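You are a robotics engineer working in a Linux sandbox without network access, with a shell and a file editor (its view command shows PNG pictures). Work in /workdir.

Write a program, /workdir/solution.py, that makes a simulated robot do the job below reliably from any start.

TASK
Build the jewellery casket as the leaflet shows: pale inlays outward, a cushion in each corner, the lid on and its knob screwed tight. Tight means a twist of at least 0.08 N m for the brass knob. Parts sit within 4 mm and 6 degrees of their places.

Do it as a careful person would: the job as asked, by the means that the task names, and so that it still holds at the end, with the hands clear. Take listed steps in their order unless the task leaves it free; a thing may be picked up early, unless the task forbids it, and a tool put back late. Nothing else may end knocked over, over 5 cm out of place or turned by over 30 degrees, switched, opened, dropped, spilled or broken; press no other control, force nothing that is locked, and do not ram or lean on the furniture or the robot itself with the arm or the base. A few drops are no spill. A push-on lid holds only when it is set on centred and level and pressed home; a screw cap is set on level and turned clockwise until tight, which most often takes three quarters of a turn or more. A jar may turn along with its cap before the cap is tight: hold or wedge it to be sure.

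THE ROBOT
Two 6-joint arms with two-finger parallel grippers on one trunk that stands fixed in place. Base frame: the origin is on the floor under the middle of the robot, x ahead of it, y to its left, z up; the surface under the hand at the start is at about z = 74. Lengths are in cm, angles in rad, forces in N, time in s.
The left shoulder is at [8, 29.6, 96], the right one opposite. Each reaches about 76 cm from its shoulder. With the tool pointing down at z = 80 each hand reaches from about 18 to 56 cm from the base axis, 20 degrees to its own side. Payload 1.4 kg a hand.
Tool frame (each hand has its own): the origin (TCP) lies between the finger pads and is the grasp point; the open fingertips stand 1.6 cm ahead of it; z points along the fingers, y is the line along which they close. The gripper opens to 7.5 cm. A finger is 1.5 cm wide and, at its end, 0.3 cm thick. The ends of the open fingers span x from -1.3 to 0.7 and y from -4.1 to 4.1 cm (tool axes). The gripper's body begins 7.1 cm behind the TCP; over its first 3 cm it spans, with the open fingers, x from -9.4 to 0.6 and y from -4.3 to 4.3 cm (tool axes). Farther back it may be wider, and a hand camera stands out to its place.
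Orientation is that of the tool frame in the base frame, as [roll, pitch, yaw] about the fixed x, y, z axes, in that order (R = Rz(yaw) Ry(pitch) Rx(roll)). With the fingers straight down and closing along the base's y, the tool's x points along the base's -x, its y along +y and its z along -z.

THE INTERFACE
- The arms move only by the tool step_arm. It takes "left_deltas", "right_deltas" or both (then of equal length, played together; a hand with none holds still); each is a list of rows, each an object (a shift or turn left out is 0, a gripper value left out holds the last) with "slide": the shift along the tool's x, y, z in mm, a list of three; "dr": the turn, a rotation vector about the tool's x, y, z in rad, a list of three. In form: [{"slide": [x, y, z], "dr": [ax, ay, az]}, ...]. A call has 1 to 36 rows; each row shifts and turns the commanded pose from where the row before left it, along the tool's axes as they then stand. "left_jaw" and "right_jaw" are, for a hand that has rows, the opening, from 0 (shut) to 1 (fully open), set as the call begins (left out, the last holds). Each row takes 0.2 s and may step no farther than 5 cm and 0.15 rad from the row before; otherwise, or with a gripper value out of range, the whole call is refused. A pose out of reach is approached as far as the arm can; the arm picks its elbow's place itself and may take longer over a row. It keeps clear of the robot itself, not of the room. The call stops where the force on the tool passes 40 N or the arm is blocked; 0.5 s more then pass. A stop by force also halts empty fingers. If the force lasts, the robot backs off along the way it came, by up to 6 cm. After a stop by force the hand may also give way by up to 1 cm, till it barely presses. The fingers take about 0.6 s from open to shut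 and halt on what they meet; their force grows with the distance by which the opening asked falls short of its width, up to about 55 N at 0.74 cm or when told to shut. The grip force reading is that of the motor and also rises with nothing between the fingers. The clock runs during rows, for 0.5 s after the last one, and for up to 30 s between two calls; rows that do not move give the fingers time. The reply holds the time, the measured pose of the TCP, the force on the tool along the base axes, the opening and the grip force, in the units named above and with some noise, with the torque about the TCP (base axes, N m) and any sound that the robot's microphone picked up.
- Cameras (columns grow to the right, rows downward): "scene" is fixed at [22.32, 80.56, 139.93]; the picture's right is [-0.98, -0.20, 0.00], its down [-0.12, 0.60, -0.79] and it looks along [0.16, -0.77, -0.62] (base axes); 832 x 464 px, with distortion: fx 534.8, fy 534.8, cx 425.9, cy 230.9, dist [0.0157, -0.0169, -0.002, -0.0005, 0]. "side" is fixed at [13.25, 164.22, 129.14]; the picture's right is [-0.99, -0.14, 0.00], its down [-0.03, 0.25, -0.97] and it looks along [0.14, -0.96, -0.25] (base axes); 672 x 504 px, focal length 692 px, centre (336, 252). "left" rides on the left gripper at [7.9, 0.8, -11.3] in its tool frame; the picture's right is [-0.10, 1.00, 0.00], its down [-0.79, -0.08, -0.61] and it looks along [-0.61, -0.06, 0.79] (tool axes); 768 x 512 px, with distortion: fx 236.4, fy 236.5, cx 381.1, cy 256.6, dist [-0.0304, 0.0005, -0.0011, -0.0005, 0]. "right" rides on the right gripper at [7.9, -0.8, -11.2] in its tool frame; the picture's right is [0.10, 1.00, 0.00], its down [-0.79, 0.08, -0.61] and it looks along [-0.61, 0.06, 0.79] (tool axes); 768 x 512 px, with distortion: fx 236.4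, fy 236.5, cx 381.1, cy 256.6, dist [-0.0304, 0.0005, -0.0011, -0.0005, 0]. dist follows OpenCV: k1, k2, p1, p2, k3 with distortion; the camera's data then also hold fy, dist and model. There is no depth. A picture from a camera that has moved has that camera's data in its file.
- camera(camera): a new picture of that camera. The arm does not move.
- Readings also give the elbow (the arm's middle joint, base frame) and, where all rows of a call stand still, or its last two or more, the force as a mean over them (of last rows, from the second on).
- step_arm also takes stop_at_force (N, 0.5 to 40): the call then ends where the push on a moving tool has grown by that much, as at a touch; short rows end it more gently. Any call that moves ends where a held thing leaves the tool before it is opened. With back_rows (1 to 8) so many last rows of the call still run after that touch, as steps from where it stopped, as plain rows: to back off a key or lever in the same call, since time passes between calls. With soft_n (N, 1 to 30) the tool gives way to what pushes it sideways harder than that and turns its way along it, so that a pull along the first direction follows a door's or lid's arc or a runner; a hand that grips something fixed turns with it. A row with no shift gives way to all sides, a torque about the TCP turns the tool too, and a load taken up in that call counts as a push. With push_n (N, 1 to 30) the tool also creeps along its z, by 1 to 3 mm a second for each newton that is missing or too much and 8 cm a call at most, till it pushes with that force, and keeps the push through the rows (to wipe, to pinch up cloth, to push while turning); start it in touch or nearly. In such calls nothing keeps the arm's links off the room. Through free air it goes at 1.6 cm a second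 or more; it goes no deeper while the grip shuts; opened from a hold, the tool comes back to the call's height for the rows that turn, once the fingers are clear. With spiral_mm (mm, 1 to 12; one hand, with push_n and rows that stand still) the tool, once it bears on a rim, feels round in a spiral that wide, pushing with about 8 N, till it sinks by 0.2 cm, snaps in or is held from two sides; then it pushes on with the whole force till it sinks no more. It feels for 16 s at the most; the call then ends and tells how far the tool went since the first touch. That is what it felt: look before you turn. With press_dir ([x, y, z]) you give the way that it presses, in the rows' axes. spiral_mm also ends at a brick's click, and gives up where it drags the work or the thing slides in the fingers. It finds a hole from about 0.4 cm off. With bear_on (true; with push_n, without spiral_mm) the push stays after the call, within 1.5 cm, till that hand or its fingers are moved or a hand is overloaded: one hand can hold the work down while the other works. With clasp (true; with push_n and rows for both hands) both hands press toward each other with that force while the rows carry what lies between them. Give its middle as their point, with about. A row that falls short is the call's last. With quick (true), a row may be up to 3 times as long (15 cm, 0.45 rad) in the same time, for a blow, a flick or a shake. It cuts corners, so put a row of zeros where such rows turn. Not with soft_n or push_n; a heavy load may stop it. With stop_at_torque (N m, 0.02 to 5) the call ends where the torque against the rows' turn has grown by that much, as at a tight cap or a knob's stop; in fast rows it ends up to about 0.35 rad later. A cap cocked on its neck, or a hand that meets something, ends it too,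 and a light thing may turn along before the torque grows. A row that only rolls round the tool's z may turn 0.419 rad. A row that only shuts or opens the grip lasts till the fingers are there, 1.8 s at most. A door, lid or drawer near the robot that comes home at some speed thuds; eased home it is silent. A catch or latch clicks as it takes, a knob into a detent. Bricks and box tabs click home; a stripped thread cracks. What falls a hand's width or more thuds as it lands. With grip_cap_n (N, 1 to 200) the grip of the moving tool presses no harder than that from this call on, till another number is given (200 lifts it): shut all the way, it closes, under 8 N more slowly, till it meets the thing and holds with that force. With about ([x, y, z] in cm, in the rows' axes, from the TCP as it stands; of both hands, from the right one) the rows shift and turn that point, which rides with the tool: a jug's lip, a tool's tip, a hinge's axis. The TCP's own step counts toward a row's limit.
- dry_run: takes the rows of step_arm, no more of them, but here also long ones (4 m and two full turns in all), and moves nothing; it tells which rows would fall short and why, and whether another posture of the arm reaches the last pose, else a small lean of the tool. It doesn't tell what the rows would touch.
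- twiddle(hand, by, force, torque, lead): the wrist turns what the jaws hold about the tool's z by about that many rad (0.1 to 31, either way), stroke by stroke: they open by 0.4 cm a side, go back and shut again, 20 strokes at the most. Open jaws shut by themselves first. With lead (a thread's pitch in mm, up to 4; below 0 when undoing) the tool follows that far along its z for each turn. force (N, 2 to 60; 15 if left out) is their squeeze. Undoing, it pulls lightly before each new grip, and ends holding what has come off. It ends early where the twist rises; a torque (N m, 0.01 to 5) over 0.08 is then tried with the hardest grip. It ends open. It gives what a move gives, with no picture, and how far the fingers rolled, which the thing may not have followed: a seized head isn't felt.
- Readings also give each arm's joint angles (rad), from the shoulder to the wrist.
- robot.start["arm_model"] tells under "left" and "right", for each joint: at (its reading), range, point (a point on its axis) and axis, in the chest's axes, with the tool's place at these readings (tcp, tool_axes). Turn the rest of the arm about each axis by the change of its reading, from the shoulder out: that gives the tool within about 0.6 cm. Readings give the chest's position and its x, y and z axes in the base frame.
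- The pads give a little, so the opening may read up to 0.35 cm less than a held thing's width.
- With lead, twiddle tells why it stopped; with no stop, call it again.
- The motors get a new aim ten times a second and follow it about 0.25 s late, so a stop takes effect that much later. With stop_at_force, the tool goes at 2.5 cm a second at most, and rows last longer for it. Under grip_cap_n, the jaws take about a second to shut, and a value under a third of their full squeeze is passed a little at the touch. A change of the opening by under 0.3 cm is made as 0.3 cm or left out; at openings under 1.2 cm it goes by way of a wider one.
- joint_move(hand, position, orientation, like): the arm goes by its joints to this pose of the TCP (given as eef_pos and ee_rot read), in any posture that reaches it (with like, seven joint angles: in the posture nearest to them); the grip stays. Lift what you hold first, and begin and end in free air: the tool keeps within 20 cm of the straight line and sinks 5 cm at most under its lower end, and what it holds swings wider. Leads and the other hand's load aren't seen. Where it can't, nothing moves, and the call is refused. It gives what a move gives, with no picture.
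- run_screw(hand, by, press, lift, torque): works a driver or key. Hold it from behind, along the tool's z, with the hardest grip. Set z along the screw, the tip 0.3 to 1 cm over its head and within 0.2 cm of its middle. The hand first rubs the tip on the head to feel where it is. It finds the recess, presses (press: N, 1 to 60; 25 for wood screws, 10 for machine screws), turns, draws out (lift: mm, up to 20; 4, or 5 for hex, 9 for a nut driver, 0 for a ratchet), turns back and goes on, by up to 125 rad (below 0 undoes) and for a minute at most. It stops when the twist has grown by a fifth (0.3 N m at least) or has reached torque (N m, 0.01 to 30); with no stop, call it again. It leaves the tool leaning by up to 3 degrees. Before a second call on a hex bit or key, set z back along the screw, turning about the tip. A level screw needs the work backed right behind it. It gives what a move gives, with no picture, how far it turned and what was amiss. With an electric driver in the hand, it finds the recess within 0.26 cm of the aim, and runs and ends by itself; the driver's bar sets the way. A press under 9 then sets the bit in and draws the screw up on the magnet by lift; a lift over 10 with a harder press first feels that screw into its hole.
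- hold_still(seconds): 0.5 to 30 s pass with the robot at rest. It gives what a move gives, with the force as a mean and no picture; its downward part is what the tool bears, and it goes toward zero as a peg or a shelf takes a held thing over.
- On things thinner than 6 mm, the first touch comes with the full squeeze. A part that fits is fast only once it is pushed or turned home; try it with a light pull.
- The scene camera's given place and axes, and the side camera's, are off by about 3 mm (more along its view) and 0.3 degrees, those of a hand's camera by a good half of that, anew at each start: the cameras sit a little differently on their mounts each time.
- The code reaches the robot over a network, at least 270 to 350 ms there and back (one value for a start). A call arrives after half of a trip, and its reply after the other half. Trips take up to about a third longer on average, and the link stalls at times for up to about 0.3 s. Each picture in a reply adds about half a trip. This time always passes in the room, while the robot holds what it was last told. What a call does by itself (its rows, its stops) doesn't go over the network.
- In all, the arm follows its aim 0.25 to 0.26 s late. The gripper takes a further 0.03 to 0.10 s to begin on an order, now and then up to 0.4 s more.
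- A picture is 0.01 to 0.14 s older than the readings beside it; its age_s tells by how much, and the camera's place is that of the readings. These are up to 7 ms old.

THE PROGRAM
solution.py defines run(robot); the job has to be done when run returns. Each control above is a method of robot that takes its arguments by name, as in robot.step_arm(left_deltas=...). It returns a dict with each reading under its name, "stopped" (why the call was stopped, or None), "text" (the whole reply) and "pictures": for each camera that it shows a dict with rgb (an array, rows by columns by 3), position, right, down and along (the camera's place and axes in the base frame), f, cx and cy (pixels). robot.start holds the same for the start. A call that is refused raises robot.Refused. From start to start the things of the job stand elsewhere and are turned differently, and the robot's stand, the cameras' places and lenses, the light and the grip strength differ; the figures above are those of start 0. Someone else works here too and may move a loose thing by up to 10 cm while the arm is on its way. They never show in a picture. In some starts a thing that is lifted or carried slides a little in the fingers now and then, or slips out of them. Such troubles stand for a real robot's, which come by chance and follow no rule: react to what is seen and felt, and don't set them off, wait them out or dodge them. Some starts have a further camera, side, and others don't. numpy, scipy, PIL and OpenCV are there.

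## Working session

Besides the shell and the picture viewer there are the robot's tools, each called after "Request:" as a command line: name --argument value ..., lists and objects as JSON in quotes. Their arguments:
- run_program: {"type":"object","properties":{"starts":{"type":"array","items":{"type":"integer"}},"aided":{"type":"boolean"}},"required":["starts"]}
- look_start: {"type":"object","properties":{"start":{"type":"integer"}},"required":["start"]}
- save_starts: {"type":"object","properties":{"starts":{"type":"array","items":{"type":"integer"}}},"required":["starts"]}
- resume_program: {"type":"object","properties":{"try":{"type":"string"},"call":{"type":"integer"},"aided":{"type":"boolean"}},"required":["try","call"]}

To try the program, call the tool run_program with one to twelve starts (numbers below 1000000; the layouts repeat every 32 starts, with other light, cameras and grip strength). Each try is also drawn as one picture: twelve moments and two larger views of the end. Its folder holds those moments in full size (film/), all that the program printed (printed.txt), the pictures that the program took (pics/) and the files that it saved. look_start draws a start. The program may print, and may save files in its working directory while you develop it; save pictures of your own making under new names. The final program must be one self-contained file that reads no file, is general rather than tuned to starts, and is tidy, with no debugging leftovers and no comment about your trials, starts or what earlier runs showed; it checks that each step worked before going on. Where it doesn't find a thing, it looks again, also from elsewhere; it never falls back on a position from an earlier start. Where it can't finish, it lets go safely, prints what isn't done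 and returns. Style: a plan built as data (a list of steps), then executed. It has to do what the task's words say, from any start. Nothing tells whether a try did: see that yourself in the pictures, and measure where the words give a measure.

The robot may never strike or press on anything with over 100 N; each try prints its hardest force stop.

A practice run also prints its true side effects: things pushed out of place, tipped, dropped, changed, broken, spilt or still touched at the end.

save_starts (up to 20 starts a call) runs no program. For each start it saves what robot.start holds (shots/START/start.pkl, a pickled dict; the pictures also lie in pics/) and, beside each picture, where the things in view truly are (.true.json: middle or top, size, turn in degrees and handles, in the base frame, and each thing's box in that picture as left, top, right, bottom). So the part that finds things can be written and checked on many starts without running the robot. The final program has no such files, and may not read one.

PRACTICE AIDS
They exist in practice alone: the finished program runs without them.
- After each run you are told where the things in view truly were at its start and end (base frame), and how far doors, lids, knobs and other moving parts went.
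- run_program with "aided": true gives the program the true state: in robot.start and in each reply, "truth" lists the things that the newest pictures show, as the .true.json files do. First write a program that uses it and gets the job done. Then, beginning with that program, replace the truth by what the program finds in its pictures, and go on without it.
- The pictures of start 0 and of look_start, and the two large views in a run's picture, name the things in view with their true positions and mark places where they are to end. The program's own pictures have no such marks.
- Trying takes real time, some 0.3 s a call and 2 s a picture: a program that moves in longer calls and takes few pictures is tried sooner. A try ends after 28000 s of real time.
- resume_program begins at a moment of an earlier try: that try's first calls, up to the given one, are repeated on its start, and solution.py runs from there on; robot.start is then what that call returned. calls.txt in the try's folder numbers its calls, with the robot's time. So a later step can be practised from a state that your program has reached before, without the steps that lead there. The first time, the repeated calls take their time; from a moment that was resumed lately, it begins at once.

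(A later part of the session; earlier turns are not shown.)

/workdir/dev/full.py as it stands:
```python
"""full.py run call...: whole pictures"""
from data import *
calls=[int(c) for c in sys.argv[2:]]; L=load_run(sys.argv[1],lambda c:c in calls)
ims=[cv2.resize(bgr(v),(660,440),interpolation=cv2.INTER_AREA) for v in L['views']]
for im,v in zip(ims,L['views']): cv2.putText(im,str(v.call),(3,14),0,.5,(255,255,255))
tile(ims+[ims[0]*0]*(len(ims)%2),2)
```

Request:
run_program --starts '[3011,3016,3021,3033,3014,3015,3036,3039]'

```text
start 3011: the program ran to its end; ended at 796 s after 478 calls; force stops 0; side effects: none; picture: runs/032_start3011/film.png
truly, at the start (base frame, cm): corner post middle [26.8, 10.6, 77.1], turned 127.0 degrees; corner post middle [27.0, 1.5, 77.1], turned -112.0 degrees; corner post middle [31.1, -7.4, 78.2], turned 57.0 degrees; corner post middle [36.1, 14.5, 78.2], turned 32.0 degrees; long side panel middle [58.4, 24.5, 77.6], turned -90.0 degrees; long side panel middle [54.1, 24.5, 77.6], turned -90.0 degrees; short end panel middle [49.8, 24.5, 77.6], turned -90.0 degrees; short end panel middle [45.5, 24.5, 77.6], turned -90.0 degrees; long divider middle [41.2, 24.5, 76.8], turned -90.0 degrees; cross divider middle [36.9, 24.5, 76.8], turned -90.0 degrees; cross divider middle [32.6, 24.5, 76.8], turned -90.0 degrees; red velvet cushion middle [34.5, -38.0, 76.2], turned -117.0 degrees; red velvet cushion middle [42.6, -24.7, 76.5], turned -143.0 degrees; red velvet cushion middle [27.2, -21.2, 75.9], turned 161.0 degrees; red velvet cushion middle [30.9, -30.6, 76.5], turned 178.0 degrees; casket lid middle [53.7, -25.0, 77.5], turned -90.0 degrees
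truly, at the end (base frame, cm): corner post middle [43.1, 8.0, 78.6], turned 91.0 degrees; corner post middle [42.7, -8.0, 78.6], turned 180.0 degrees; corner post middle [53.9, -8.3, 78.6], turned -91.0 degrees; corner post middle [54.3, 7.7, 78.6], turned -2.0 degrees; long side panel middle [42.9, 0.1, 79.2], turned -92.0 degrees; long side panel middle [54.0, -0.2, 79.2], turned 88.0 degrees; short end panel middle [49.1, 24.3, 77.6], turned -92.0 degrees; short end panel middle [44.8, 24.4, 77.6], turned -92.0 degrees; long divider middle [40.5, 24.6, 76.8], turned -92.0 degrees; cross divider middle [36.2, 24.7, 76.8], turned -92.0 degrees; cross divider middle [31.9, 24.8, 76.8], turned -92.0 degrees; red velvet cushion middle [32.3, -13.6, 76.5], turned -136.0 degrees; red velvet cushion middle [40.5, -24.7, 76.5], turned -144.0 degrees; red velvet cushion middle [32.8, -21.0, 76.5], turned 91.0 degrees; red velvet cushion middle [28.6, -30.2, 76.5], turned 176.0 degrees; casket lid middle [51.6, -25.3, 77.5], turned -92.0 degrees
Stopped, since the fingers did not close on the long panel. Not done: fit long panel, fit short panel, fit long divider, fit cross divider, fit cushion, fit lid, fit knob, tighten knob, fit lid with knob, push_back mat

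start 3016: the program ran to its end; ended at 1142 s after 692 calls; force stops 0; side effects: jc side is still touched; picture: runs/032_start3016/film.png
truly, at the start (base frame, cm): corner post middle [39.7, 2.8, 78.2], turned -115.0 degrees; corner post middle [26.8, 15.9, 77.1], turned 99.0 degrees; corner post middle [36.4, -22.7, 78.2], turned -34.0 degrees; corner post middle [28.8, 11.0, 77.1], turned 8.0 degrees; long side panel middle [58.4, 19.5, 77.6], turned -90.0 degrees; long side panel middle [54.1, 19.5, 77.6], turned -90.0 degrees; short end panel middle [49.8, 19.5, 77.6], turned -90.0 degrees; short end panel middle [45.5, 19.5, 77.6], turned -90.0 degrees; long divider middle [41.2, 19.5, 76.8], turned -90.0 degrees; cross divider middle [36.9, 19.5, 76.8], turned -90.0 degrees; cross divider middle [32.6, 19.5, 76.8], turned -90.0 degrees; red velvet cushion middle [29.9, -11.7, 76.5], turned -10.0 degrees; red velvet cushion middle [41.2, -39.7, 76.5], turned -3.0 degrees; red velvet cushion middle [28.1, -24.0, 76.1], turned 3.0 degrees; red velvet cushion middle [30.8, -39.9, 76.5], turned 95.0 degrees; casket lid middle [53.7, -30.0, 77.5], turned -90.0 degrees
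truly, at the end (base frame, cm): corner post middle [51.9, 5.6, 78.6], turned -3.0 degrees; corner post middle [39.9, -9.8, 78.6], turned 177.0 degrees; corner post middle [51.1, -10.4, 78.6], turned -93.0 degrees; corner post middle [40.7, 6.2, 78.6], turned 87.0 degrees; long side panel middle [55.5, 22.0, 77.6], turned -93.0 degrees; long side panel middle [28.1, 47.1, 96.2], turned 17.0 degrees; short end panel middle [46.9, 22.4, 77.6], turned -93.0 degrees; short end panel middle [42.6, 22.6, 77.6], turned -93.0 degrees; long divider middle [38.3, 22.8, 76.8], turned -93.0 degrees; cross divider middle [34.1, 23.1, 76.8], turned -93.0 degrees; cross divider middle [29.8, 23.3, 76.8], turned -93.0 degrees; red velvet cushion middle [33.1, -25.2, 76.5], turned 42.0 degrees; red velvet cushion middle [35.5, -36.3, 76.5], turned -6.0 degrees; red velvet cushion middle [28.3, -29.6, 76.5], turned 40.0 degrees; red velvet cushion middle [25.1, -36.0, 76.5], turned 92.0 degrees; casket lid middle [48.4, -27.2, 77.5], turned -93.0 degrees
Stopped, since the left arm cannot reach that far. Not done: fit long panel, fit short panel, fit long divider, fit cross divider, fit cushion, fit lid, fit knob, tighten knob, fit lid with knob, push_back mat

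start 3021: the program ran to its end; ended at 830 s after 493 calls; force stops 0; side effects: none; picture: runs/032_start3021/film.png
truly, at the start (base frame, cm): corner post middle [32.5, -3.3, 77.1], turned 22.0 degrees; corner post middle [64.1, -23.1, 78.2], turned 38.0 degrees; corner post middle [31.8, -11.9, 77.1], turned 116.0 degrees; corner post middle [35.6, -14.8, 78.2], turned 95.0 degrees; long side panel middle [63.4, 14.5, 77.6], turned -90.0 degrees; long side panel middle [59.1, 14.5, 77.6], turned -90.0 degrees; short end panel middle [54.8, 14.5, 77.6], turned -90.0 degrees; short end panel middle [50.5, 14.5, 77.6], turned -90.0 degrees; long divider middle [46.2, 14.5, 76.8], turned -90.0 degrees; cross divider middle [41.9, 14.5, 76.8], turned -90.0 degrees; cross divider middle [37.6, 14.5, 76.8], turned -90.0 degrees; red velvet cushion middle [33.7, -23.7, 76.3], turned -96.0 degrees; red velvet cushion middle [34.7, -45.6, 76.5], turned -97.0 degrees; red velvet cushion middle [45.8, -43.6, 76.5], turned -118.0 degrees; red velvet cushion middle [37.4, -34.6, 76.5], turned 97.0 degrees; casket lid middle [58.7, -35.0, 77.5], turned -90.0 degrees
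truly, at the end (base frame, cm): corner post middle [58.8, -18.4, 78.6], turned -94.0 degrees; corner post middle [60.0, -2.4, 78.6], turned -3.0 degrees; corner post middle [47.7, -17.5, 78.6], turned 175.0 degrees; corner post middle [48.8, -1.6, 78.6], turned 86.0 degrees; long side panel middle [48.3, -9.5, 79.2], turned -94.0 degrees; long side panel middle [59.4, -10.4, 79.2], turned 86.0 degrees; short end panel middle [55.5, 14.5, 77.6], turned -94.0 degrees; short end panel middle [51.2, 14.8, 77.6], turned -94.0 degrees; long divider middle [46.9, 15.1, 76.8], turned -94.0 degrees; cross divider middle [42.7, 15.4, 76.8], turned -94.0 degrees; cross divider middle [38.3, 15.7, 76.8], turned -94.0 degrees; red velvet cushion middle [36.8, -22.6, 76.5], turned -139.0 degrees; red velvet cushion middle [35.8, -40.3, 76.5], turned -139.0 degrees; red velvet cushion middle [42.3, -42.8, 76.5], turned -122.0 degrees; red velvet cushion middle [34.6, -33.2, 76.5], turned 93.0 degrees; casket lid middle [55.8, -35.2, 77.5], turned -94.0 degrees
Stopped, since the fingers did not close on the long panel. Not done: fit long panel, fit short panel, fit long divider, fit cross divider, fit cushion, fit lid, fit knob, tighten knob, fit lid with knob, push_back mat

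start 3033: the program ran to its end; ended at 1916 s after 1098 calls; force stops 0; side effects: none; picture: runs/032_start3033/film.png
truly, at the start (base frame, cm): corner post middle [44.7, 37.2, 78.2], turned -179.0 degrees; corner post middle [50.8, -14.7, 78.2], turned 39.0 degrees; corner post middle [68.6, -7.5, 78.2], turned 75.0 degrees; corner post middle [38.7, 14.6, 77.1], turned 19.0 degrees; long side panel middle [68.4, 29.5, 77.6], turned -90.0 degrees; long side panel middle [64.1, 29.5, 77.6], turned -90.0 degrees; short end panel middle [59.8, 29.5, 77.6], turned -90.0 degrees; short end panel middle [55.5, 29.5, 77.6], turned -90.0 degrees; long divider middle [51.2, 29.5, 76.8], turned -90.0 degrees; cross divider middle [46.9, 29.5, 76.8], turned -90.0 degrees; cross divider middle [42.6, 29.5, 76.8], turned -90.0 degrees; red velvet cushion middle [37.3, -8.5, 75.9], turned 102.0 degrees; red velvet cushion middle [52.1, -24.5, 76.5], turned -94.0 degrees; red velvet cushion middle [38.1, 2.9, 76.1], turned 108.0 degrees; red velvet cushion middle [50.9, -31.1, 76.5], turned -43.0 degrees; casket lid middle [63.7, -20.0, 77.5], turned -90.0 degrees
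truly, at the end (base frame, cm): corner post middle [53.1, 13.1, 78.6], turned 89.0 degrees; corner post middle [52.9, -3.0, 78.6], turned 180.0 degrees; corner post middle [64.3, -3.1, 78.6], turned -91.0 degrees; corner post middle [64.4, 12.9, 78.6], turned 0.0 degrees; long side panel middle [64.4, 4.9, 79.2], turned 89.0 degrees; long side panel middle [53.0, 5.1, 79.2], turned -91.0 degrees; short end panel middle [58.5, -3.0, 79.2], turned -1.0 degrees; short end panel middle [58.7, 13.0, 79.2], turned 179.0 degrees; long divider middle [58.6, 5.0, 78.4], turned -90.0 degrees; cross divider middle [58.6, 7.6, 78.4], turned -1.0 degrees; cross divider middle [58.6, 2.5, 78.4], turned -1.0 degrees; red velvet cushion middle [61.1, 10.3, 78.1], turned 2.0 degrees; red velvet cushion middle [56.0, -0.3, 78.1], turned 0.0 degrees; red velvet cushion middle [56.0, 10.0, 78.1], turned 89.0 degrees; red velvet cushion middle [61.5, -0.3, 78.1], turned -92.0 degrees; casket lid middle [58.7, 5.0, 82.1], turned -93.0 degrees

start 3014: the program ran to its end; ended at 1850 s after 1101 calls; force stops 0; side effects: none; picture: runs/032_start3014/film.png
truly, at the start (base frame, cm): corner post middle [57.1, 16.4, 77.1], turned -2.0 degrees; corner post middle [59.6, -8.9, 75.3], turned 171.0 degrees; corner post middle [51.0, -13.7, 78.2], turned 0.0 degrees; corner post middle [35.9, -12.9, 78.2], turned 80.0 degrees; long side panel middle [53.4, 24.5, 77.6], turned -90.0 degrees; long side panel middle [49.1, 24.5, 77.6], turned -90.0 degrees; short end panel middle [44.8, 24.5, 77.6], turned -90.0 degrees; short end panel middle [40.5, 24.5, 77.6], turned -90.0 degrees; long divider middle [36.2, 24.5, 76.8], turned -90.0 degrees; cross divider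 middle [31.9, 24.5, 76.8], turned -90.0 degrees; cross divider middle [27.6, 24.5, 76.8], turned -90.0 degrees; red velvet cushion middle [23.6, -9.4, 76.2], turned -170.0 degrees; red velvet cushion middle [30.7, -33.6, 76.5], turned 143.0 degrees; red velvet cushion middle [22.3, 0.8, 75.9], turned -25.0 degrees; red velvet cushion middle [22.3, -18.0, 75.9], turned -127.0 degrees; casket lid middle [48.7, -25.0, 77.5], turned -90.0 degrees
truly, at the end (base frame, cm): corner post middle [50.7, 8.0, 78.6], turned 0.0 degrees; corner post middle [39.4, 8.1, 78.6], turned 89.0 degrees; corner post middle [50.6, -8.0, 78.6], turned -90.0 degrees; corner post middle [39.3, -8.0, 78.6], turned 180.0 degrees; long side panel middle [39.3, 0.1, 79.2], turned -90.0 degrees; long side panel middle [50.7, 0.0, 79.2], turned 90.0 degrees; short end panel middle [45.1, 8.0, 79.2], turned 179.0 degrees; short end panel middle [44.9, -8.0, 79.2], turned -1.0 degrees; long divider middle [45.0, 0.0, 78.4], turned -90.0 degrees; cross divider middle [45.0, -2.5, 78.4], turned -1.0 degrees; cross divider middle [45.0, 2.7, 78.4], turned -1.0 degrees; red velvet cushion middle [47.3, -5.4, 78.1], turned -90.0 degrees; red velvet cushion middle [42.0, -5.3, 78.1], turned 178.0 degrees; red velvet cushion middle [47.5, 5.4, 78.1], turned -89.0 degrees; red velvet cushion middle [42.2, 5.1, 78.1], turned 89.0 degrees; casket lid middle [45.0, 0.0, 82.1], turned -93.0 degrees

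start 3015: the program ran to its end; ended at 1907 s after 1065 calls; force stops 0; side effects: none; picture: runs/032_start3015/film.png
truly, at the start (base frame, cm): corner post middle [34.2, 2.6, 76.0], turned -112.0 degrees; corner post middle [22.5, -3.4, 77.1], turned 103.0 degrees; corner post middle [26.5, 10.6, 78.2], turned 89.0 degrees; corner post middle [52.2, -2.9, 78.2], turned 36.0 degrees; long side panel middle [53.4, 34.5, 77.6], turned -90.0 degrees; long side panel middle [49.1, 34.5, 77.6], turned -90.0 degrees; short end panel middle [44.8, 34.5, 77.6], turned -90.0 degrees; short end panel middle [40.5, 34.5, 77.6], turned -90.0 degrees; long divider middle [36.2, 34.5, 76.8], turned -90.0 degrees; cross divider middle [31.9, 34.5, 76.8], turned -90.0 degrees; cross divider middle [27.6, 34.5, 76.8], turned -90.0 degrees; red velvet cushion middle [32.2, -12.0, 76.5], turned -7.0 degrees; red velvet cushion middle [28.6, -28.8, 76.0], turned 36.0 degrees; red velvet cushion middle [24.9, -9.6, 76.5], turned -177.0 degrees; red velvet cushion middle [36.3, -19.2, 76.5], turned -4.0 degrees; casket lid middle [48.7, -15.0, 77.5], turned -90.0 degrees
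truly, at the end (base frame, cm): corner post middle [50.5, 2.0, 78.6], turned -90.0 degrees; corner post middle [39.4, 18.1, 78.6], turned 90.0 degrees; corner post middle [39.3, 2.1, 78.6], turned 180.0 degrees; corner post middle [50.6, 18.0, 78.6], turned 0.0 degrees; long side panel middle [50.6, 10.0, 79.2], turned 89.0 degrees; long side panel middle [39.4, 10.2, 79.2], turned -91.0 degrees; short end panel middle [44.9, 2.0, 79.2], turned -1.0 degrees; short end panel middle [45.1, 18.1, 79.2], turned 179.0 degrees; long divider middle [45.0, 10.1, 78.4], turned -91.0 degrees; cross divider middle [45.0, 12.7, 78.4], turned -1.0 degrees; cross divider middle [45.0, 7.5, 78.4], turned 0.0 degrees; red velvet cushion middle [42.1, 4.9, 78.1], turned -2.0 degrees; casket lid middle [45.0, 10.1, 82.1], turned -92.0 degrees; brass knob middle [45.0, 10.1, 83.7], turned 169.0 degrees; black jar lid middle [51.0, 69.0, 74.7], turned 90.0 degrees; blue flannel middle [36.0, 82.2, 76.2], its own corners [[30.6, 81.9, 74.1], [35.4, 89.5, 74.1], [39.7, 90.0, 74.3], [35.8, 70.4, 74.6]], 20% lying open

start 3036: the program ran to its end; ended at 1844 s after 1063 calls; force stops 0; side effects: none; picture: runs/032_start3036/film.png
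truly, at the start (base frame, cm): corner post middle [32.0, 2.8, 77.1], turned 153.0 degrees; corner post middle [35.4, 12.6, 78.2], turned 145.0 degrees; corner post middle [34.8, 22.8, 78.2], turned 49.0 degrees; corner post middle [48.7, -33.4, 77.1], turned -109.0 degrees; long side panel middle [63.4, 29.5, 77.6], turned -90.0 degrees; long side panel middle [59.1, 29.5, 77.6], turned -90.0 degrees; short end panel middle [54.8, 29.5, 77.6], turned -90.0 degrees; short end panel middle [50.5, 29.5, 77.6], turned -90.0 degrees; long divider middle [46.2, 29.5, 76.8], turned -90.0 degrees; cross divider middle [41.9, 29.5, 76.8], turned -90.0 degrees; cross divider middle [37.6, 29.5, 76.8], turned -90.0 degrees; red velvet cushion middle [46.3, -11.6, 76.5], turned 170.0 degrees; red velvet cushion middle [45.6, -20.5, 76.5], turned -38.0 degrees; red velvet cushion middle [36.5, -15.6, 76.5], turned -180.0 degrees; red velvet cushion middle [38.7, -8.9, 76.5], turned 137.0 degrees; casket lid middle [58.7, -20.0, 77.5], turned -90.0 degrees
truly, at the end (base frame, cm): corner post middle [49.5, -3.4, 78.6], turned -176.0 degrees; corner post middle [48.5, 12.6, 78.6], turned 93.0 degrees; corner post middle [59.9, 13.3, 78.6], turned 4.0 degrees; corner post middle [60.8, -2.7, 78.6], turned -87.0 degrees; long side panel middle [49.0, 4.7, 79.2], turned -87.0 degrees; long side panel middle [60.4, 5.2, 79.2], turned 93.0 degrees; short end panel middle [55.1, -3.0, 79.2], turned 3.0 degrees; short end panel middle [54.2, 12.9, 79.2], turned -177.0 degrees; long divider middle [54.7, 4.9, 78.4], turned -87.0 degrees; cross divider middle [54.9, 2.3, 78.4], turned 3.0 degrees; cross divider middle [54.6, 7.5, 78.4], turned 3.0 degrees; red velvet cushion middle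 [57.6, -0.2, 78.1], turned -177.0 degrees; red velvet cushion middle [52.3, -0.6, 78.1], turned -86.0 degrees; red velvet cushion middle [57.1, 10.0, 78.1], turned 93.0 degrees; red velvet cushion middle [51.5, 9.9, 78.1], turned 93.0 degrees; casket lid middle [54.7, 4.9, 82.1], turned -89.0 degrees

start 3039: the program ran to its end; ended at 2432 s after 1418 calls; force stops 0; side effects: none; picture: runs/032_start3039/film.png
truly, at the start (base frame, cm): corner post middle [60.5, -9.7, 78.2], turned 83.0 degrees; corner post middle [37.8, -7.7, 78.2], turned -168.0 degrees; corner post middle [52.2, -12.8, 78.2], turned 72.0 degrees; corner post middle [26.3, 9.6, 77.1], turned 173.0 degrees; long side panel middle [58.4, 24.5, 77.6], turned -90.0 degrees; long side panel middle [54.1, 24.5, 77.6], turned -90.0 degrees; short end panel middle [49.8, 24.5, 77.6], turned -90.0 degrees; short end panel middle [45.5, 24.5, 77.6], turned -90.0 degrees; long divider middle [41.2, 24.5, 76.8], turned -90.0 degrees; cross divider middle [36.9, 24.5, 76.8], turned -90.0 degrees; cross divider middle [32.6, 24.5, 76.8], turned -90.0 degrees; red velvet cushion middle [28.1, -0.3, 76.1], turned 29.0 degrees; red velvet cushion middle [42.6, -15.0, 76.5], turned 174.0 degrees; red velvet cushion middle [40.8, -38.4, 76.1], turned -7.0 degrees; red velvet cushion middle [47.0, -38.6, 76.0], turned -4.0 degrees; casket lid middle [53.7, -25.0, 77.5], turned -90.0 degrees
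truly, at the end (base frame, cm): corner post middle [52.8, -12.3, 76.0], turned 98.0 degrees; corner post middle [43.1, 8.4, 78.6], turned 89.0 degrees; corner post middle [43.5, -11.6, 76.6], turned -163.0 degrees; corner post middle [54.3, 8.2, 78.6], turned -1.0 degrees; long side panel middle [37.5, 1.5, 76.9], turned -116.0 degrees; long side panel middle [60.5, -0.9, 75.3], turned 94.0 degrees; short end panel middle [48.7, -10.8, 77.8], turned -12.0 degrees; short end panel middle [48.8, 8.3, 79.2], turned 179.0 degrees; long divider middle [48.5, 0.3, 78.4], turned -92.0 degrees; cross divider middle [48.4, -2.3, 78.4], turned 4.0 degrees; cross divider middle [48.5, 2.9, 78.4], turned 1.0 degrees; red velvet cushion middle [45.7, -5.1, 78.1], turned 86.0 degrees; red velvet cushion middle [51.3, 5.5, 78.1], turned 103.0 degrees; red velvet cushion middle [45.9, 5.3, 78.1], turned 1.0 degrees; red velvet cushion middle [51.0, -4.9, 78.1], turned 89.0 degrees; casket lid middle [46.8, -0.5, 81.4], turned -155.0 degrees
Stopped, since the fingers did not close on the knob. Not done: tighten knob, fit lid with knob, push_back mat
```

```bash
cd /workdir/dev; cat nt.sh; grep -n "TROUBLE\|GIVEUP\|CRASH" ../runs/032_*/notes.txt | cut -c9-150
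```

```text
#!/bin/bash
# nt.sh run [from] [to] : notes without the routine lines
awk -v a=${2:-0} -v b=${3:-99999} '{c=$1; gsub(/[][]/,"",c)} /^\[[0-9]+\] /{n=c+0} n>=a && n<=b' /workdir/runs/$1/notes.txt | grep -E '^\[[0-9]+\] ' | grep -vE "${V:-follow|look |candidate|choose|slipped|TEXT|scene|rebase|pose$}" | sed -E 's/ +/ /g; s/\[ /[/g; s/ \]/]/g' | cut -c1-${W:-170}
032_start3011/notes.txt:426:[365] TROUBLE the long panel has not gone all the way down
032_start3011/notes.txt:443:[377] TROUBLE the fingers did not close on the long panel
032_start3011/notes.txt:460:[390] TROUBLE the fingers did not close on the long panel
032_start3011/notes.txt:477:[402] TROUBLE the fingers did not close on the long panel
032_start3011/notes.txt:494:[414] TROUBLE the fingers did not close on the long panel
032_start3011/notes.txt:511:[426] TROUBLE the fingers did not close on the long panel
032_start3011/notes.txt:528:[438] TROUBLE the fingers did not close on the long panel
032_start3011/notes.txt:545:[450] TROUBLE the fingers did not close on the long panel
032_start3011/notes.txt:546:[450] GIVEUP the fingers did not close on the long panel
032_start3014/notes.txt:53:[39] TROUBLE the post lies otherwise than it seemed
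032_start3014/notes.txt:125:[105] TROUBLE the post has its grooves elsewhere than it seemed
032_start3015/notes.txt:51:[39] TROUBLE the post lies otherwise than it seemed
032_start3015/notes.txt:63:[44] TROUBLE the post lies otherwise than it seemed
032_start3015/notes.txt:111:[83] TROUBLE the post lies otherwise than it seemed
032_start3015/notes.txt:768:[632] TROUBLE the cushion is not where it was seen
032_start3016/notes.txt:365:[323] TROUBLE the left arm did not arrive
032_start3016/notes.txt:372:[330] TROUBLE the left arm cannot reach that far
032_start3016/notes.txt:378:[336] TROUBLE the left arm cannot reach that far
032_start3016/notes.txt:384:[342] TROUBLE the left arm cannot reach that far
032_start3016/notes.txt:390:[348] TROUBLE the left arm cannot reach that far
032_start3016/notes.txt:396:[354] TROUBLE the left arm cannot reach that far
032_start3016/notes.txt:402:[360] TROUBLE the left arm cannot reach that far
032_start3016/notes.txt:408:[366] TROUBLE the left arm cannot reach that far
032_start3016/notes.txt:414:[372] TROUBLE the left arm cannot reach that far
032_start3016/notes.txt:420:[378] TROUBLE the left arm cannot reach that far
032_start3016/notes.txt:426:[384] TROUBLE the left arm cannot reach that far
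032_start3016/notes.txt:432:[390] TROUBLE the left arm cannot reach that far
032_start3016/notes.txt:438:[396] TROUBLE the left arm cannot reach that far
032_start3016/notes.txt:444:[402] TROUBLE the left arm cannot reach that far
032_start3016/notes.txt:450:[408] TROUBLE the left arm cannot reach that far
032_start3016/notes.txt:456:[414] TROUBLE the left arm cannot reach that far
032_start3016/notes.txt:462:[420] TROUBLE the left arm cannot reach that far
032_start3016/notes.txt:468:[426] TROUBLE the left arm cannot reach that far
032_start3016/notes.txt:474:[432] TROUBLE the left arm cannot reach that far
032_start3016/notes.txt:480:[438] TROUBLE the left arm cannot reach that far
032_start3016/notes.txt:486:[444] TROUBLE the left arm cannot reach that far
032_start3016/notes.txt:492:[450] TROUBLE the left arm cannot reach that far
032_start3016/notes.txt:498:[456] TROUBLE the left arm cannot reach that far
032_start3016/notes.txt:504:[462] TROUBLE the left arm cannot reach that far
032_start3016/notes.txt:510:[468] TROUBLE the left arm cannot reach that far
032_start3016/notes.txt:516:[474] TROUBLE the left arm cannot reach that far
032_start3016/notes.txt:522:[480] TROUBLE the left arm cannot reach that far
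032_start3016/notes.txt:528:[486] TROUBLE the left arm cannot reach that far
032_start3016/notes.txt:534:[492] TROUBLE the left arm cannot reach that far
032_start3016/notes.txt:535:[492] GIVEUP the left arm cannot reach that far
032_start3016/notes.txt:546:[504] TROUBLE the left arm cannot reach that far
032_start3016/notes.txt:552:[510] TROUBLE the left arm cannot reach that far
032_start3016/notes.txt:558:[516] TROUBLE the left arm cannot reach that far
032_start3016/notes.txt:564:[522] TROUBLE the left arm cannot reach that far
032_start3016/notes.txt:570:[528] TROUBLE the left arm cannot reach that far
032_start3016/notes.txt:576:[534] TROUBLE the left arm cannot reach that far
032_start3016/notes.txt:582:[540] TROUBLE the left arm cannot reach that far
032_start3016/notes.txt:588:[546] TROUBLE the left arm cannot reach that far
032_start3016/notes.txt:594:[552] TROUBLE the left arm cannot reach that far
032_start3016/notes.txt:600:[558] TROUBLE the left arm cannot reach that far
032_start3016/notes.txt:606:[564] TROUBLE the left arm cannot reach that far
032_start3016/notes.txt:612:[570] TROUBLE the left arm cannot reach that far
032_start3016/notes.txt:618:[576] TROUBLE the left arm cannot reach that far
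032_start3016/notes.txt:624:[582] TROUBLE the left arm cannot reach that far
032_start3016/notes.txt:630:[588] TROUBLE the left arm cannot reach that far
032_start3016/notes.txt:636:[594] TROUBLE the left arm cannot reach that far
032_start3016/notes.txt:642:[600] TROUBLE the left arm cannot reach that far
032_start3016/notes.txt:648:[606] TROUBLE the left arm cannot reach that far
032_start3016/notes.txt:654:[612] TROUBLE the left arm cannot reach that far
032_start3016/notes.txt:660:[618] TROUBLE the left arm cannot reach that far
032_start3016/notes.txt:666:[624] TROUBLE the left arm cannot reach that far
032_start3016/notes.txt:672:[630] TROUBLE the left arm cannot reach that far
032_start3016/notes.txt:678:[636] TROUBLE the left arm cannot reach that far
032_start3016/notes.txt:684:[642] TROUBLE the left arm cannot reach that far
032_start3016/notes.txt:690:[648] TROUBLE the left arm cannot reach that far
032_start3016/notes.txt:696:[654] TROUBLE the left arm cannot reach that far
032_start3016/notes.txt:702:[660] TROUBLE the left arm cannot reach that far
032_start3016/notes.txt:708:[666] TROUBLE the left arm cannot reach that far
032_start3016/notes.txt:714:[672] TROUBLE the left arm cannot reach that far
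032_start3016/notes.txt:720:[678] TROUBLE the left arm cannot reach that far
032_start3016/notes.txt:726:[684] TROUBLE the left arm cannot reach that far
032_start3016/notes.txt:732:[690] TROUBLE the left arm cannot reach that far
032_start3021/notes.txt:437:[371] TROUBLE the long panel has not gone all the way down
032_start3021/notes.txt:454:[383] TROUBLE the fingers did not close on the long panel
032_start3021/notes.txt:471:[395] TROUBLE the fingers did not close on the long panel
032_start3021/notes.txt:488:[411] TROUBLE the fingers did not close on the long panel
032_start3021/notes.txt:505:[423] TROUBLE the fingers did not close on the long panel
032_start3021/notes.txt:522:[435] TROUBLE the fingers did not close on the long panel
032_start3021/notes.txt:539:[447] TROUBLE the fingers did not close on the long panel
032_start3021/notes.txt:556:[459] TROUBLE the fingers did not close on the long panel
032_start3021/notes.txt:557:[459] GIVEUP the fingers did not close on the long panel
032_start3033/notes.txt:843:[739] TROUBLE the right arm cannot reach that far
032_start3033/notes.txt:854:[747] TROUBLE the cushion is out of reach that way
032_start3036/notes.txt:467:[394] TROUBLE the short panel has not gone all the way down
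032_start3039/notes.txt:50:[36] TROUBLE the post lies otherwise than it seemed
032_start3039/notes.txt:62:[43] TROUBLE the post is not where it was seen
032_start3039/notes.txt:815:[739] TROUBLE the short panel does not go in
032_start3039/notes.txt:1457:[1338] TROUBLE the left arm was stopped: stopped in row 28 (left hand): the held thing left the tool; the command
032_start3039/notes.txt:1470:[1348] TROUBLE the fingers did not close on the knob
032_start3039/notes.txt:1482:[1355] TROUBLE the fingers did not close on the knob
032_start3039/notes.txt:1494:[1362] TROUBLE the fingers did not close on the knob
032_start3039/notes.txt:1506:[1369] TROUBLE the fingers did not close on the knob
032_start3039/notes.txt:1518:[1376] TROUBLE the fingers did not close on the knob
032_start3039/notes.txt:1530:[1383] TROUBLE the fingers did not close on the knob
032_start3039/notes.txt:1542:[1390] TROUBLE the fingers did not close on the knob
032_start3039/notes.txt:1543:[1390] GIVEUP the fingers did not close on the knob
```

```bash
cd /workdir/dev; ./nt.sh 032_start3011 335 380; echo; ./nt.sh 032_start3021 345 385; grep -h " left " ../runs/032_*/notes.txt | grep gain | awk '{print}' | sed -E 's/ +/ /g; s/\[ /[/g' | awk '{for(i=1;i<=NF;i++) if($i=="gain" && $(i+1)>3) print}' | cut -c1-170
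```

```text
[335] inspect long panel True 0.251 [0. 0. 0.] 50 [0. -0.06 0. 0. -0.01 0.1]
[336] nudged 0.9 hover -0.699
[338] jaw 0 200 -> 0.62 53.9
[343] held 0.292 [-0.55 0.01 0.02 0.08 0.09 -0.36]
[347] held 0.173 [-0.07 0.01 0.03 0.01 0.04 0.03]
[347] insert long panel lean 0.0 q [-0.74 0.81 0.86 1.49 -0.02 0.84]
[350] held 0.133 [0. -0.03 -0.02 0.04 0.09 0.03]
[350] aim post [-0.33 -0.02 0.44 0.11] -0.295
[352] nudged 2.6 1.3 0.2 hover 3.479
[354] landed wish [-0.03 0.02 -0.02] seen [-1.73 1.1 -5.44 0.58 1.36 0.] read [-1.46 1.22 -5.86]
[355] sink 3.086 3.008 [9.7 -7. -1.2]
[356] sink 1.608 1.757 [0.5 -0.3 2.8]
[357] sink 0.357 0.609 [0.6 -0.5 3.5]
[358] sink -0.45 -0.009 [0.5 -1.9 6.]
[359] pushed 0.0
[359] sunk 0 0.052 [-0.43 -0.09 0.05 0.2 0.09 -0.02]
[361] jaw 1.6 200 -> 1.61 0.1
[365] left long panel -0.15 69 [-0.51 0.48 -0. -0.02 -0.02 -0.3] gain 24.818 [2.85 1.08 44.98 -0.24 -0.31 0.46]
[365] TROUBLE the long panel has not gone all the way down
[367] CHECKPOINT long panel
[367] move left [40.34 3.4 83.7] [40.07 3.29 76.7] True 0.0 tool [0. -10. -91.61]
[371] inspect long panel True 0.054 [0. 0. 0.] 45 [-0.2 -0.2 -0. -0.01 -0.75 -0.57]
[373] inspect long panel True 0.172 [0. 0. 0.] 64 [0.09 0.05 0. -0.02 -0.62 -0.19]
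[374] nudged 1.0 hover 0.736
[376] jaw 0 200 -> 0.0 40.4
[377] jaw 2.3 200 -> 2.3 0.0
[377] TROUBLE the fingers did not close on the long panel
[379] CHECKPOINT long panel
[379] move left [40.27 3.39 83.7] [40.07 3.29 76.7] True 0.0 tool [0. -10. -91.61]

[346] held 0.143 [-0.43 0.02 0.17 0.22 0.01 0.1]
[350] held -0.053 [-0.03 0.05 -0.01 -0.03 0.06 -0.08]
[350] insert long panel lean 0.0 q [-0.72 0.77 0.91 1.42 -0.17 0.87]
[353] held -0.12 [-0.03 0. 0.05 -0.02 0. 0.]
[353] aim post [-0.05 -0.44 -0.14 -0.56] 0.032
[358] nudged 2.6 0.9 1.2 0.7 1.0 0.6 hover 6.198
[360] landed wish [-0.03 0.02 -0.02] seen [-2.43 0.72 -6.34 0.34 1.68 -0.06] read [-2.33 1.68 -6.98]
[361] sink 2.985 2.978 [10.3 -6.2 0.4]
[362] sink 1.578 1.761 [0.1 -0.3 3.5]
[363] sink 0.361 0.557 [1. -1.3 3.1]
[364] sink -0.45 -0.095 [1.6 -2.7 5.6]
[365] pushed 0.0
[365] sunk 0 -0.696 [0. 0.54 -0.7 0.03 0.07 0.01]
[367] jaw 1.6 200 -> 1.6 0.0
[371] left long panel -0.119 62 [0.34 0.43 -0.01 -0.01 0.01 0.17] gain 11.877 [3. 3.36 37.48 -0.44 -0.08 0.55]
[371] TROUBLE the long panel has not gone all the way down
[373] CHECKPOINT long panel
[373] move left [40.32 0.1 82.95] [40.02 -0.25 76.7] True 0.0 tool [0. -10. -93.31]
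[377] inspect long panel True 0.09 [0. 0. 0.] 51 [-0.05 0.13 -0. -0.01 -0.13 -0.16]
[379] inspect long panel True 0.03 [0. 0. 0.] 50 [0.03 0.12 -0. 0. 0.08 0.14]
[380] nudged 0.5 hover 1.732
[382] jaw 0 200 -> 0.0 38.4
[383] jaw 2.3 200 -> 2.3 0.0
[383] TROUBLE the fingers did not close on the long panel
[385] CHECKPOINT long panel
[385] move left [40.31 0.12 82.95] [40.02 -0.25 76.7] True 0.0 tool [0. -10. -93.31]
[328] left long panel 0.197 53 [-0.7 0.55 -0. -0.03 -0.02 -0.09] gain 15.862 [-0.99 0.32 2.88 -0.04 0.56 0.29]
[365] left long panel -0.15 69 [-0.51 0.48 -0. -0.02 -0.02 -0.3 ] gain 24.818 [2.85 1.08 44.98 -0.24 -0.31 0.46]
[71] left post 0.131 87 [1.63 0.95 0.11 -0.51 0.88 -0.03] gain 4.601 [3.56 -2.16 3.06 -0.13 0.23 -0.3 ]
[150] left post 0.355 98 [-0.45 -0.28 -0.06 -0.01 -0.1 -0.16] gain 3.341 [-1.39 -0.65 1.71 -0.15 -0.91 -0.93]
[508] left long divider 0.423 89 [-0.65 0.94 -0.01 -0.03 -0.02 -0.45] gain 4.251 [-0.38 2.35 2.2 0.32 -0.2 -0.48]
[622] left cross divider 0.171 64 [-0.13 0.54 -0. -0.01 0. -0.41] gain 4.42 [-1.5 1. 3.05 0.4 -0.02 -0.38]
[251] left post 0.452 106 [-0.21 0.3 0. -0. -0.1 -0.21] gain 4.308 [-0.42 0.33 0.93 0.02 -0.43 -0.26]
[367] left long panel 0.031 62 [0.5 -0.09 -0. 0. 0.01 -0.76] gain 8.002 [2.84 0.11 17.08 -0.85 -1.28 -0.52]
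[445] left short panel 0.21 73 [-1.29 0.04 -0.02 0.09 -0.04 -0.14] gain 8.654 [-1.69 0.07 0.34 0.29 0.12 0.03]
[627] left cushion 0.139 83 [0.43 1.58 -0. -0.03 0.01 -0.48] gain 29.637 [3.75 1.08 11.08 0.58 -0.07 -1.31]
[849] left lid 0.412 238 [0.52 0.88 -0.05 -0.14 0.28 -0.28] gain 8.99 [0.37 -0.39 1.09 -0.01 1.26 -0.19]
[371] left long panel -0.119 62 [0.34 0.43 -0.01 -0.01 0.01 0.17] gain 11.877 [3. 3.36 37.48 -0.44 -0.08 0.55]
[114] left post 0.265 85 [-0.22 -0.29 0.01 -0.01 0.05 0.14] gain 6.551 [0.18 1.68 2.88 0.05 -0.03 0.7 ]
[231] left cushion 0.091 116 [-0.03 0.47 -0. -0.01 0. -0.05] gain 51.436 [5.83 2.83 6.85 -0.46 0.35 0.56]
[326] left post 0.382 113 [0.49 1.25 -0. -0.05 0.01 0.73] gain 17.993 [1.02 1.46 2.84 -0.15 -0.71 0.37]
[455] left long panel 0.078 82 [-0.55 0.56 -0. -0.02 -0.02 -0.22] gain 11.366 [-0.16 1.7 1.72 0.26 -0.27 -0.2 ]
[541] left short panel 0.178 65 [-0.58 -0.07 -0.02 -0.03 -0.02 0.06] gain 6.376 [-2.67 1.54 3.99 1.24 0.22 -0.13]
[623] left cross divider 0.369 57 [0. 0.43 0. -0.02 0. -0.39] gain 3.102 [-1.51 0.96 3. 0.49 -0.03 -0.4 ]
[661] left cross divider 0.379 58 [0. 1.02 -0. -0.02 0. -0.52] gain 3.415 [-0. 1.34 2.97 0.19 0.03 -0.52]
[311] left long panel 0.156 76 [-0.14 -0.23 -0.02 -0.01 -0. 0.12] gain 6.042 [0.38 1.91 2.53 0.31 0.2 -0.38]
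[356] left short panel 0.155 64 [-0.31 0.28 0. -0.06 -0. -0.31] gain 7.753 [-2.6 1.95 5.43 0.85 0.28 -1.58]
[394] left short panel -0.025 49 [-0.09 -0.05 -0.01 0.05 -0. 0.51] gain 11.091 [-1.58 2.94 8.4 2.02 0.01 -0.52]
[160] left post 0.172 132 [1.27 -0.65 -0. 0.02 -0.02 -1.63] gain 23.42 [1.52 0.45 7.53 1. -0.32 -1.16]
[754] left short panel 0.335 95 [0.2 0.9 -0.02 -0. -0.03 0.44] gain 22.419 [-0.08 1.11 1.29 0. -0.41 0.45]
[811] left short panel 0.125 86 [0.25 -0.32 0.03 -0.05 0.03 0.53] gain 6.839 [1.63 1.51 3.39 0.73 -0.8 1.29]
```

```bash
cd /workdir/dev; cat shw.py | head -40; ls ../runs/032_start3011/pics | tail -50 | head -12; python full.py 032_start3011 364 365; sed -n 1,200p ../src/see.py
```

```text
"""shw.py run call[:cm] ... : like show.py, but the hand camera's picture (top) with fitted edges (below)."""
from data import *
from plan import KINDS
def shown(L,call,cm=9,W=330):
    c,a,k=[n for n in L['notes'] if n[0]==call and 'pose' in n[2]][-1]
    v=[v for v in L['views'] if v.k['shot']<=k['of_shot'] and v.what[0]=='look'][-1]; b=Body(k['name'],KINDS[k['name']].shape,k['pose']); P=b.middle()
    im=crop(v,P,cm,W,.6); C=apply(inv(v.T),P); s=W/(cm*v.f[0]/C[2]); c0=v.project(P); im2=im.copy()
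    for p in v.project(visible_edges(v,[b,Body('g',Shape([box(300,300,(0,70),TABLE)]),np.eye(4))],[b],.3)[0]): cv2.circle(im2,tuple(np.round(((p-c0)*s+W/2)*16).astype(int)),14,(255,255,0),-1,cv2.LINE_AA,4)
    cv2.putText(im,f'{call} {a[0]}',(3,14),0,.5,(255,255,255)); return im,im2
if __name__=='__main__':
    want=[[float(x) for x in a.split(':')] for a in sys.argv[2:]]; L=load_run(sys.argv[1],lambda c:any(-3<c-w[0]<=0 for w in want))
    ims=[shown(L,int(w[0]),*w[1:2]) for w in want]; out=[]
    for i in range(0,len(ims),4):
        g=ims[i:i+4]; pad=[g[0][0]*0]*(4-len(g))*(len(ims)>4); out+=[x[0] for x in g]+pad+[x[1] for x in g]+pad
    tile(out,min(4,len(ims)))
397_scene.json
397_scene.png
403_left.json
403_left.png
405_left.json
405_left.png
407_left.json
407_left.png
415_left.json
415_left.png
417_left.json
417_left.png
from functools import cached_property
import cv2
from kit import *

# ---------------------------------------------------------------- fitting the model to pictures

# Slices through a finger in the tool frame: z, least x, greatest x, inner y, outer y.
FINGER = np.array([(1.6, -0.5, 0.7, 0.0, 0.3), (0.0, -2.0, 0.8, 0.07, 0.87), (-2.0, -4.0, 0.85, 0.16, 1.66),
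                   (-4.3, -8.5, 1.0, 0.26, 2.76), (-6.9, -9.2, 0.7, 0.3, 2.8)])
# The outline that a hand's camera sees of a wide open finger: up the pad's far edge, round the tip and down its back.
FINGER_OUTLINE = np.array([(-4, 3.95, -2), (-0.5, 3.73, 1.56), (0.6, 3.8, 1.56), (0.6, 4.06, 1.56), (0.6, 4.33, -0.15),
                           (0.6, 4.68, -1.6)])


class View:
    """A picture, with the camera's pose as told and as fitted (T)."""

    def __init__(self, picture):
        self.rgb = np.asarray(picture['rgb'], np.uint8)
        self.h, self.w = self.rgb.shape[:2]
        self.f = np.array([picture['f'], picture.get('fy', picture['f'])])
        self.c = np.array([picture['cx'], picture['cy']])
        self.dist = np.array(picture.get('dist', np.zeros(5)), float)
        U, _, V = np.linalg.svd(np.stack([picture['right'], picture['down'], picture['along']], 1))
        self.told = self.T = frame(picture['position'], U @ V)
        self.mask, self.sure = np.zeros((self.h, self.w), bool), True

    def pixels(self, C):
        """Pixels of points given in the camera's frame."""
        xy = np.clip(C[..., :2] / np.maximum(C[..., 2:], 1e-3), -2.6, 2.6)
        x, y = xy[..., 0], xy[..., 1]
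        k1, k2, p1, p2, k3 = self.dist
        r = x * x + y * y
        g = 1 + r * (k1 + r * (k2 + r * k3))
        return np.stack([x * g + 2 * p1 * x * y + p2 * (r + 2 * x * x),
                         y * g + p1 * (r + 2 * y * y) + 2 * p2 * x * y], -1) * self.f + self.c

    def project(self, P):
        return self.pixels(apply(inv(self.T), P))

    def rays(self, uv):
        C = np.ones((len(uv), 3))
        C[:, :2] = (uv - self.c) / self.f
        for _ in range(4):
            C[:, :2] += (uv - self.pixels(C)) / self.f
        return C @ self.T[:3, :3].T

    def shows(self, P, margin=3):
        """Which points lie inside the picture and off the masked part."""
        C = apply(inv(self.T), P)
        uv = self.pixels(C)
        spread = np.linalg.norm(C[:, :2] / np.maximum(C[:, 2:], 1e-3) * self.f / (self.w, self.h), axis=1)
        ok = ((C[:, 2] > 2) & (spread < 0.9) & (uv > margin).all(1)
              & (uv < (self.w - 1 - margin, self.h - 1 - margin)).all(1))
        u, v = np.round(uv[ok]).astype(int).T
        ok[ok] = ~self.mask[v, u]
        return ok

    @cached_property
    def colours(self):
        return self.rgb.astype(np.float32)

    @cached_property
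    def yellowness(self):
        """A grey picture in which brass is light, whatever it mirrors."""
        ratio = cv2.medianBlur((self.colours[..., 1] + 10) / (self.colours[..., 2] + 10), 3)
        return np.dstack([50 * ratio.clip(0.5, 2.2) - 12] * 3)

    def sample(self, uv, image=None):
        uv, image = uv.astype(np.float32), self.colours if image is None else image
        return cv2.remap(image, uv[..., 0], uv[..., 1], cv2.INTER_LINEAR, borderMode=cv2.BORDER_REPLICATE)

    def mask_out(self, solids, margin):
        """Masks convex solids, each given by its corners."""
        mask = self.mask.astype(np.uint8)
        for P in solids:
            cv2.fillConvexPoly(mask, cv2.convexHull(np.round(self.project(P)).astype(np.int32)), 1)
        self.mask = cv2.dilate(mask, np.ones((margin, margin))) > 0


def gripper_solids(gap):
    """The corners of the convex pieces of the fingers and the gripper's body, in the tool frame."""
    solids = [grid((-9, 1.0), (-5, 5), (-7.5, -5.7)), grid((-8, 0.8), (-3.6, 3.6), (-13, -7))]
    for side in (-1, 1):
        rings = [grid(s[1:3], side * (gap / 2 + s[3:]), s[:1]) for s in FINGER]
        solids += [np.vstack(pair) for pair in zip(rings, rings[1:])]
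    return solids


def tone(colour):
    """Log brightness and red-green balance: what edges are told by."""
    level = np.log(colour + 12)
    return np.stack([level.mean(-1), 2.5 * (level[..., 1] - level[..., 0])], -1)


def outline(view, skins):
    """Evenly spread points and directions along the outline that convex skins have in a view."""
    points, directions = [], []
    hulls = [P[cv2.convexHull(view.project(P).astype(np.float32), returnPoints=False)[:, 0]] for P in skins]
    for P in hulls:
        D = np.roll(P, -1, 0) - P
        ends = np.r_[0, np.cumsum(np.linalg.norm(D, axis=1))]
        at = np.interp(np.arange(0.1, ends[-1], 0.3 / len(skins)), ends, np.arange(len(ends)))
        i = at.astype(int)
        rim = P[i] + (at - i)[:, None] * D[i]
        others = [view.project(other).astype(np.float32) for other in hulls if other is not P]
        free = [all(cv2.pointPolygonTest(other, uv, False) < 0 for other in others) for uv in view.project(rim).tolist()]
        points.append(rim[free])
        directions.append(unit(D[i])[free])
    return np.vstack(points), np.vstack(directions)


def visible_edges(view, bodies, wanted, room=2.0):
    """Edge points of the wanted bodies that show a clean step, with their normals and that step."""
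    rounded = bool(wanted[0].shape.skins)
    if rounded:
        P, D = outline(view, [apply(wanted[0].T, skin) for skin in wanted[0].shape.skins])
        bodies = [b for b in bodies if b is not wanted[0]]
    else:
        P = np.vstack([apply(b.T, b.shape.P) for b in wanted])
        D = np.vstack([b.shape.D @ b.T[:3, :3].T for b in wanted])
    eye = view.T[:3, 3]
    i = np.flatnonzero(view.shows(P))
    rays = P[i] - eye
    i = i[cast(bodies, eye, rays)[0] > 1 - (0.3 if rounded else 0.03) / np.linalg.norm(rays, axis=1)]
    uv = view.project(P[i])
    normal = unit(view.project(P[i] + 0.01 * D[i]) - uv)[:, ::-1] * (1, -1)
    if wanted[0].shape is KNOB:
        return P[i], normal, np.tile((-0.4, 0.), (len(i), 1))
    probes = uv[:, None] + np.array([-room, -0.25, 0.25, room])[:, None] * normal[:, None]
    _, mat, _, N = cast(bodies, eye, view.rays(probes.reshape(-1, 2)))
    mat, N = mat.reshape(-1, 4), N.reshape(-1, 4, 3)
    if rounded:
        mat[:, :2], N[:, :2] = wanted[0].shape.mat[0], 0.5 * Z
    even = ((mat[:, ::2] == mat[:, 1::2]) & (np.abs(N[:, ::2] - N[:, 1::2]).sum(2) < 0.3)).all(1)
    shade = tone(COLOURS[mat[:, 1:3]] * (0.55 + 0.45 * N[:, 1:3, 2:].clip(-0.5, 1)))
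    step = shade[:, 1] - shade[:, 0]
    ok = even & (np.linalg.norm(step, axis=1) > 0.2) & ((mat != UNKNOWN).all(1) | (not wanted[0].firm))
    return P[i][ok], normal[ok], step[ok]


def finger_edges(view):
    """Edge points of both open fingers, with their normals and steps, for a view posed in the tool frame."""
    sides = list(zip(FINGER_OUTLINE, FINGER_OUTLINE[1:], (12, 4, 2, 8, 7)))
    P = np.vstack([np.linspace(a, b, n + 2)[1:-1] for a, b, n in sides])
    D = np.vstack([np.tile(unit(b - a), (n, 1)) for a, b, n in sides])
    P, D = np.vstack([P, P * (1, -1, 1)]), np.vstack([D, D * (-1, 1, -1)])
    return P, unit(view.project(P + 0.01 * D) - view.project(P))[:, ::-1] * (1, -1), np.tile((0.6, 0.), (len(P), 1))


def find_edges(view, P, normal, step, reach):
    """Searches along each normal for the expected step; gives its pixel and a weight."""
    def profile(at, offsets):
        line = at[:, None] + offsets[:, None] * normal[:, None]
        return sum(view.sample(line + a * normal[:, None, ::-1] * (-1, 1)) for a in (-1.2, 0, 1.2)) / 3

    if not len(P):
        return np.zeros((0, 2)), np.zeros(0)
    pitch, k = (0.5, 3) if reach < 9 else (1.0, 2)
    n = round(reach / pitch) + k + 1
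    offsets, at = np.arange(-n, n + 1) * pitch, view.project(P)
    tones = tone(profile(at, offsets))
    rise, e = tones[:, 2 * k:] - tones[:, :-2 * k], unit(step)[:, None]
    score = (rise * e).sum(2) - 0.4 * np.abs(rise[..., 0] * e[..., 1] - rise[..., 1] * e[..., 0])
    offsets, peak = offsets[k:-k], np.zeros(score.shape, bool)
    peak[:, 1:-1] = (score[:, 1:-1] >= score[:, :-2]) & (score[:, 1:-1] > score[:, 2:])
    worth = np.minimum(score / np.linalg.norm(step, axis=1)[:, None], 1) * np.exp(-0.5 * (offsets / reach) ** 2)
    worth = np.where(peak & (score > 0.12), worth, 0)
    at, worth = at + offsets[worth.argmax(1), None] * normal, worth.max(1)
    near = np.arange(-5, 6) * 0.5
    for _ in range(2 if reach < 9 else 0):
        c = profile(at, near)
        w = np.maximum((np.diff(c, axis=1) * (c[:, 8] - c[:, 2])[:, None]).sum(2), 0) ** 2 * np.hanning(12)[1:-1]
        at = at + ((w * (near[1:] - 0.25)).sum(1) / (w.sum(1) + 1e-9))[:, None] * normal
    return at, np.where(worth > 0.2, np.minimum(1.5 * worth, 1), 0)


def tones_across(view, body, P, normal, shifts):
    """For each shift of a body's edge points, the tones at two pixels on either side of each."""
    line = view.project(P + shifts[:, None])[:, :, None] + np.array([-2, -1, 1, 2])[:, None] * normal[:, None]
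    image = view.yellowness if body.shape is KNOB else view.colours
    return tone(view.sample(line.reshape(len(shifts), -1, 2), image)).reshape(len(shifts), -1, 4, 2)


def align_brass(knob, views, bodies, root, prior):
    """Shifts the knob till its outline best parts yellow from less yellow; root weighs its way from the prior."""
    for step in (0.1, 0.03):
        shifts = grid(*[np.arange(-4, 5) * step] * 3)
        total = -0.3 * ((apply(inv(prior), knob.T[:3, 3] + shifts) @ root[:, :3].T) ** 2).sum(1)
        for view in views:
            P, normal, _ = visible_edges(view, bodies, [knob])
            if len(P):
                level = tones_across(view, knob, P, normal, shifts)[..., 0]
                total += (level @ (0.5, 0.5, -0.5, -0.5)).clip(-0.3, 0.45).sum(1)
        knob.T = shifted(knob.T, shifts[total.argmax()])


def align(thing, views, bodies, wanted, sigma, reaches, prior=None):
    """Moves thing (a view, or the one wanted body) till the wanted edges lie on those in the views.
```

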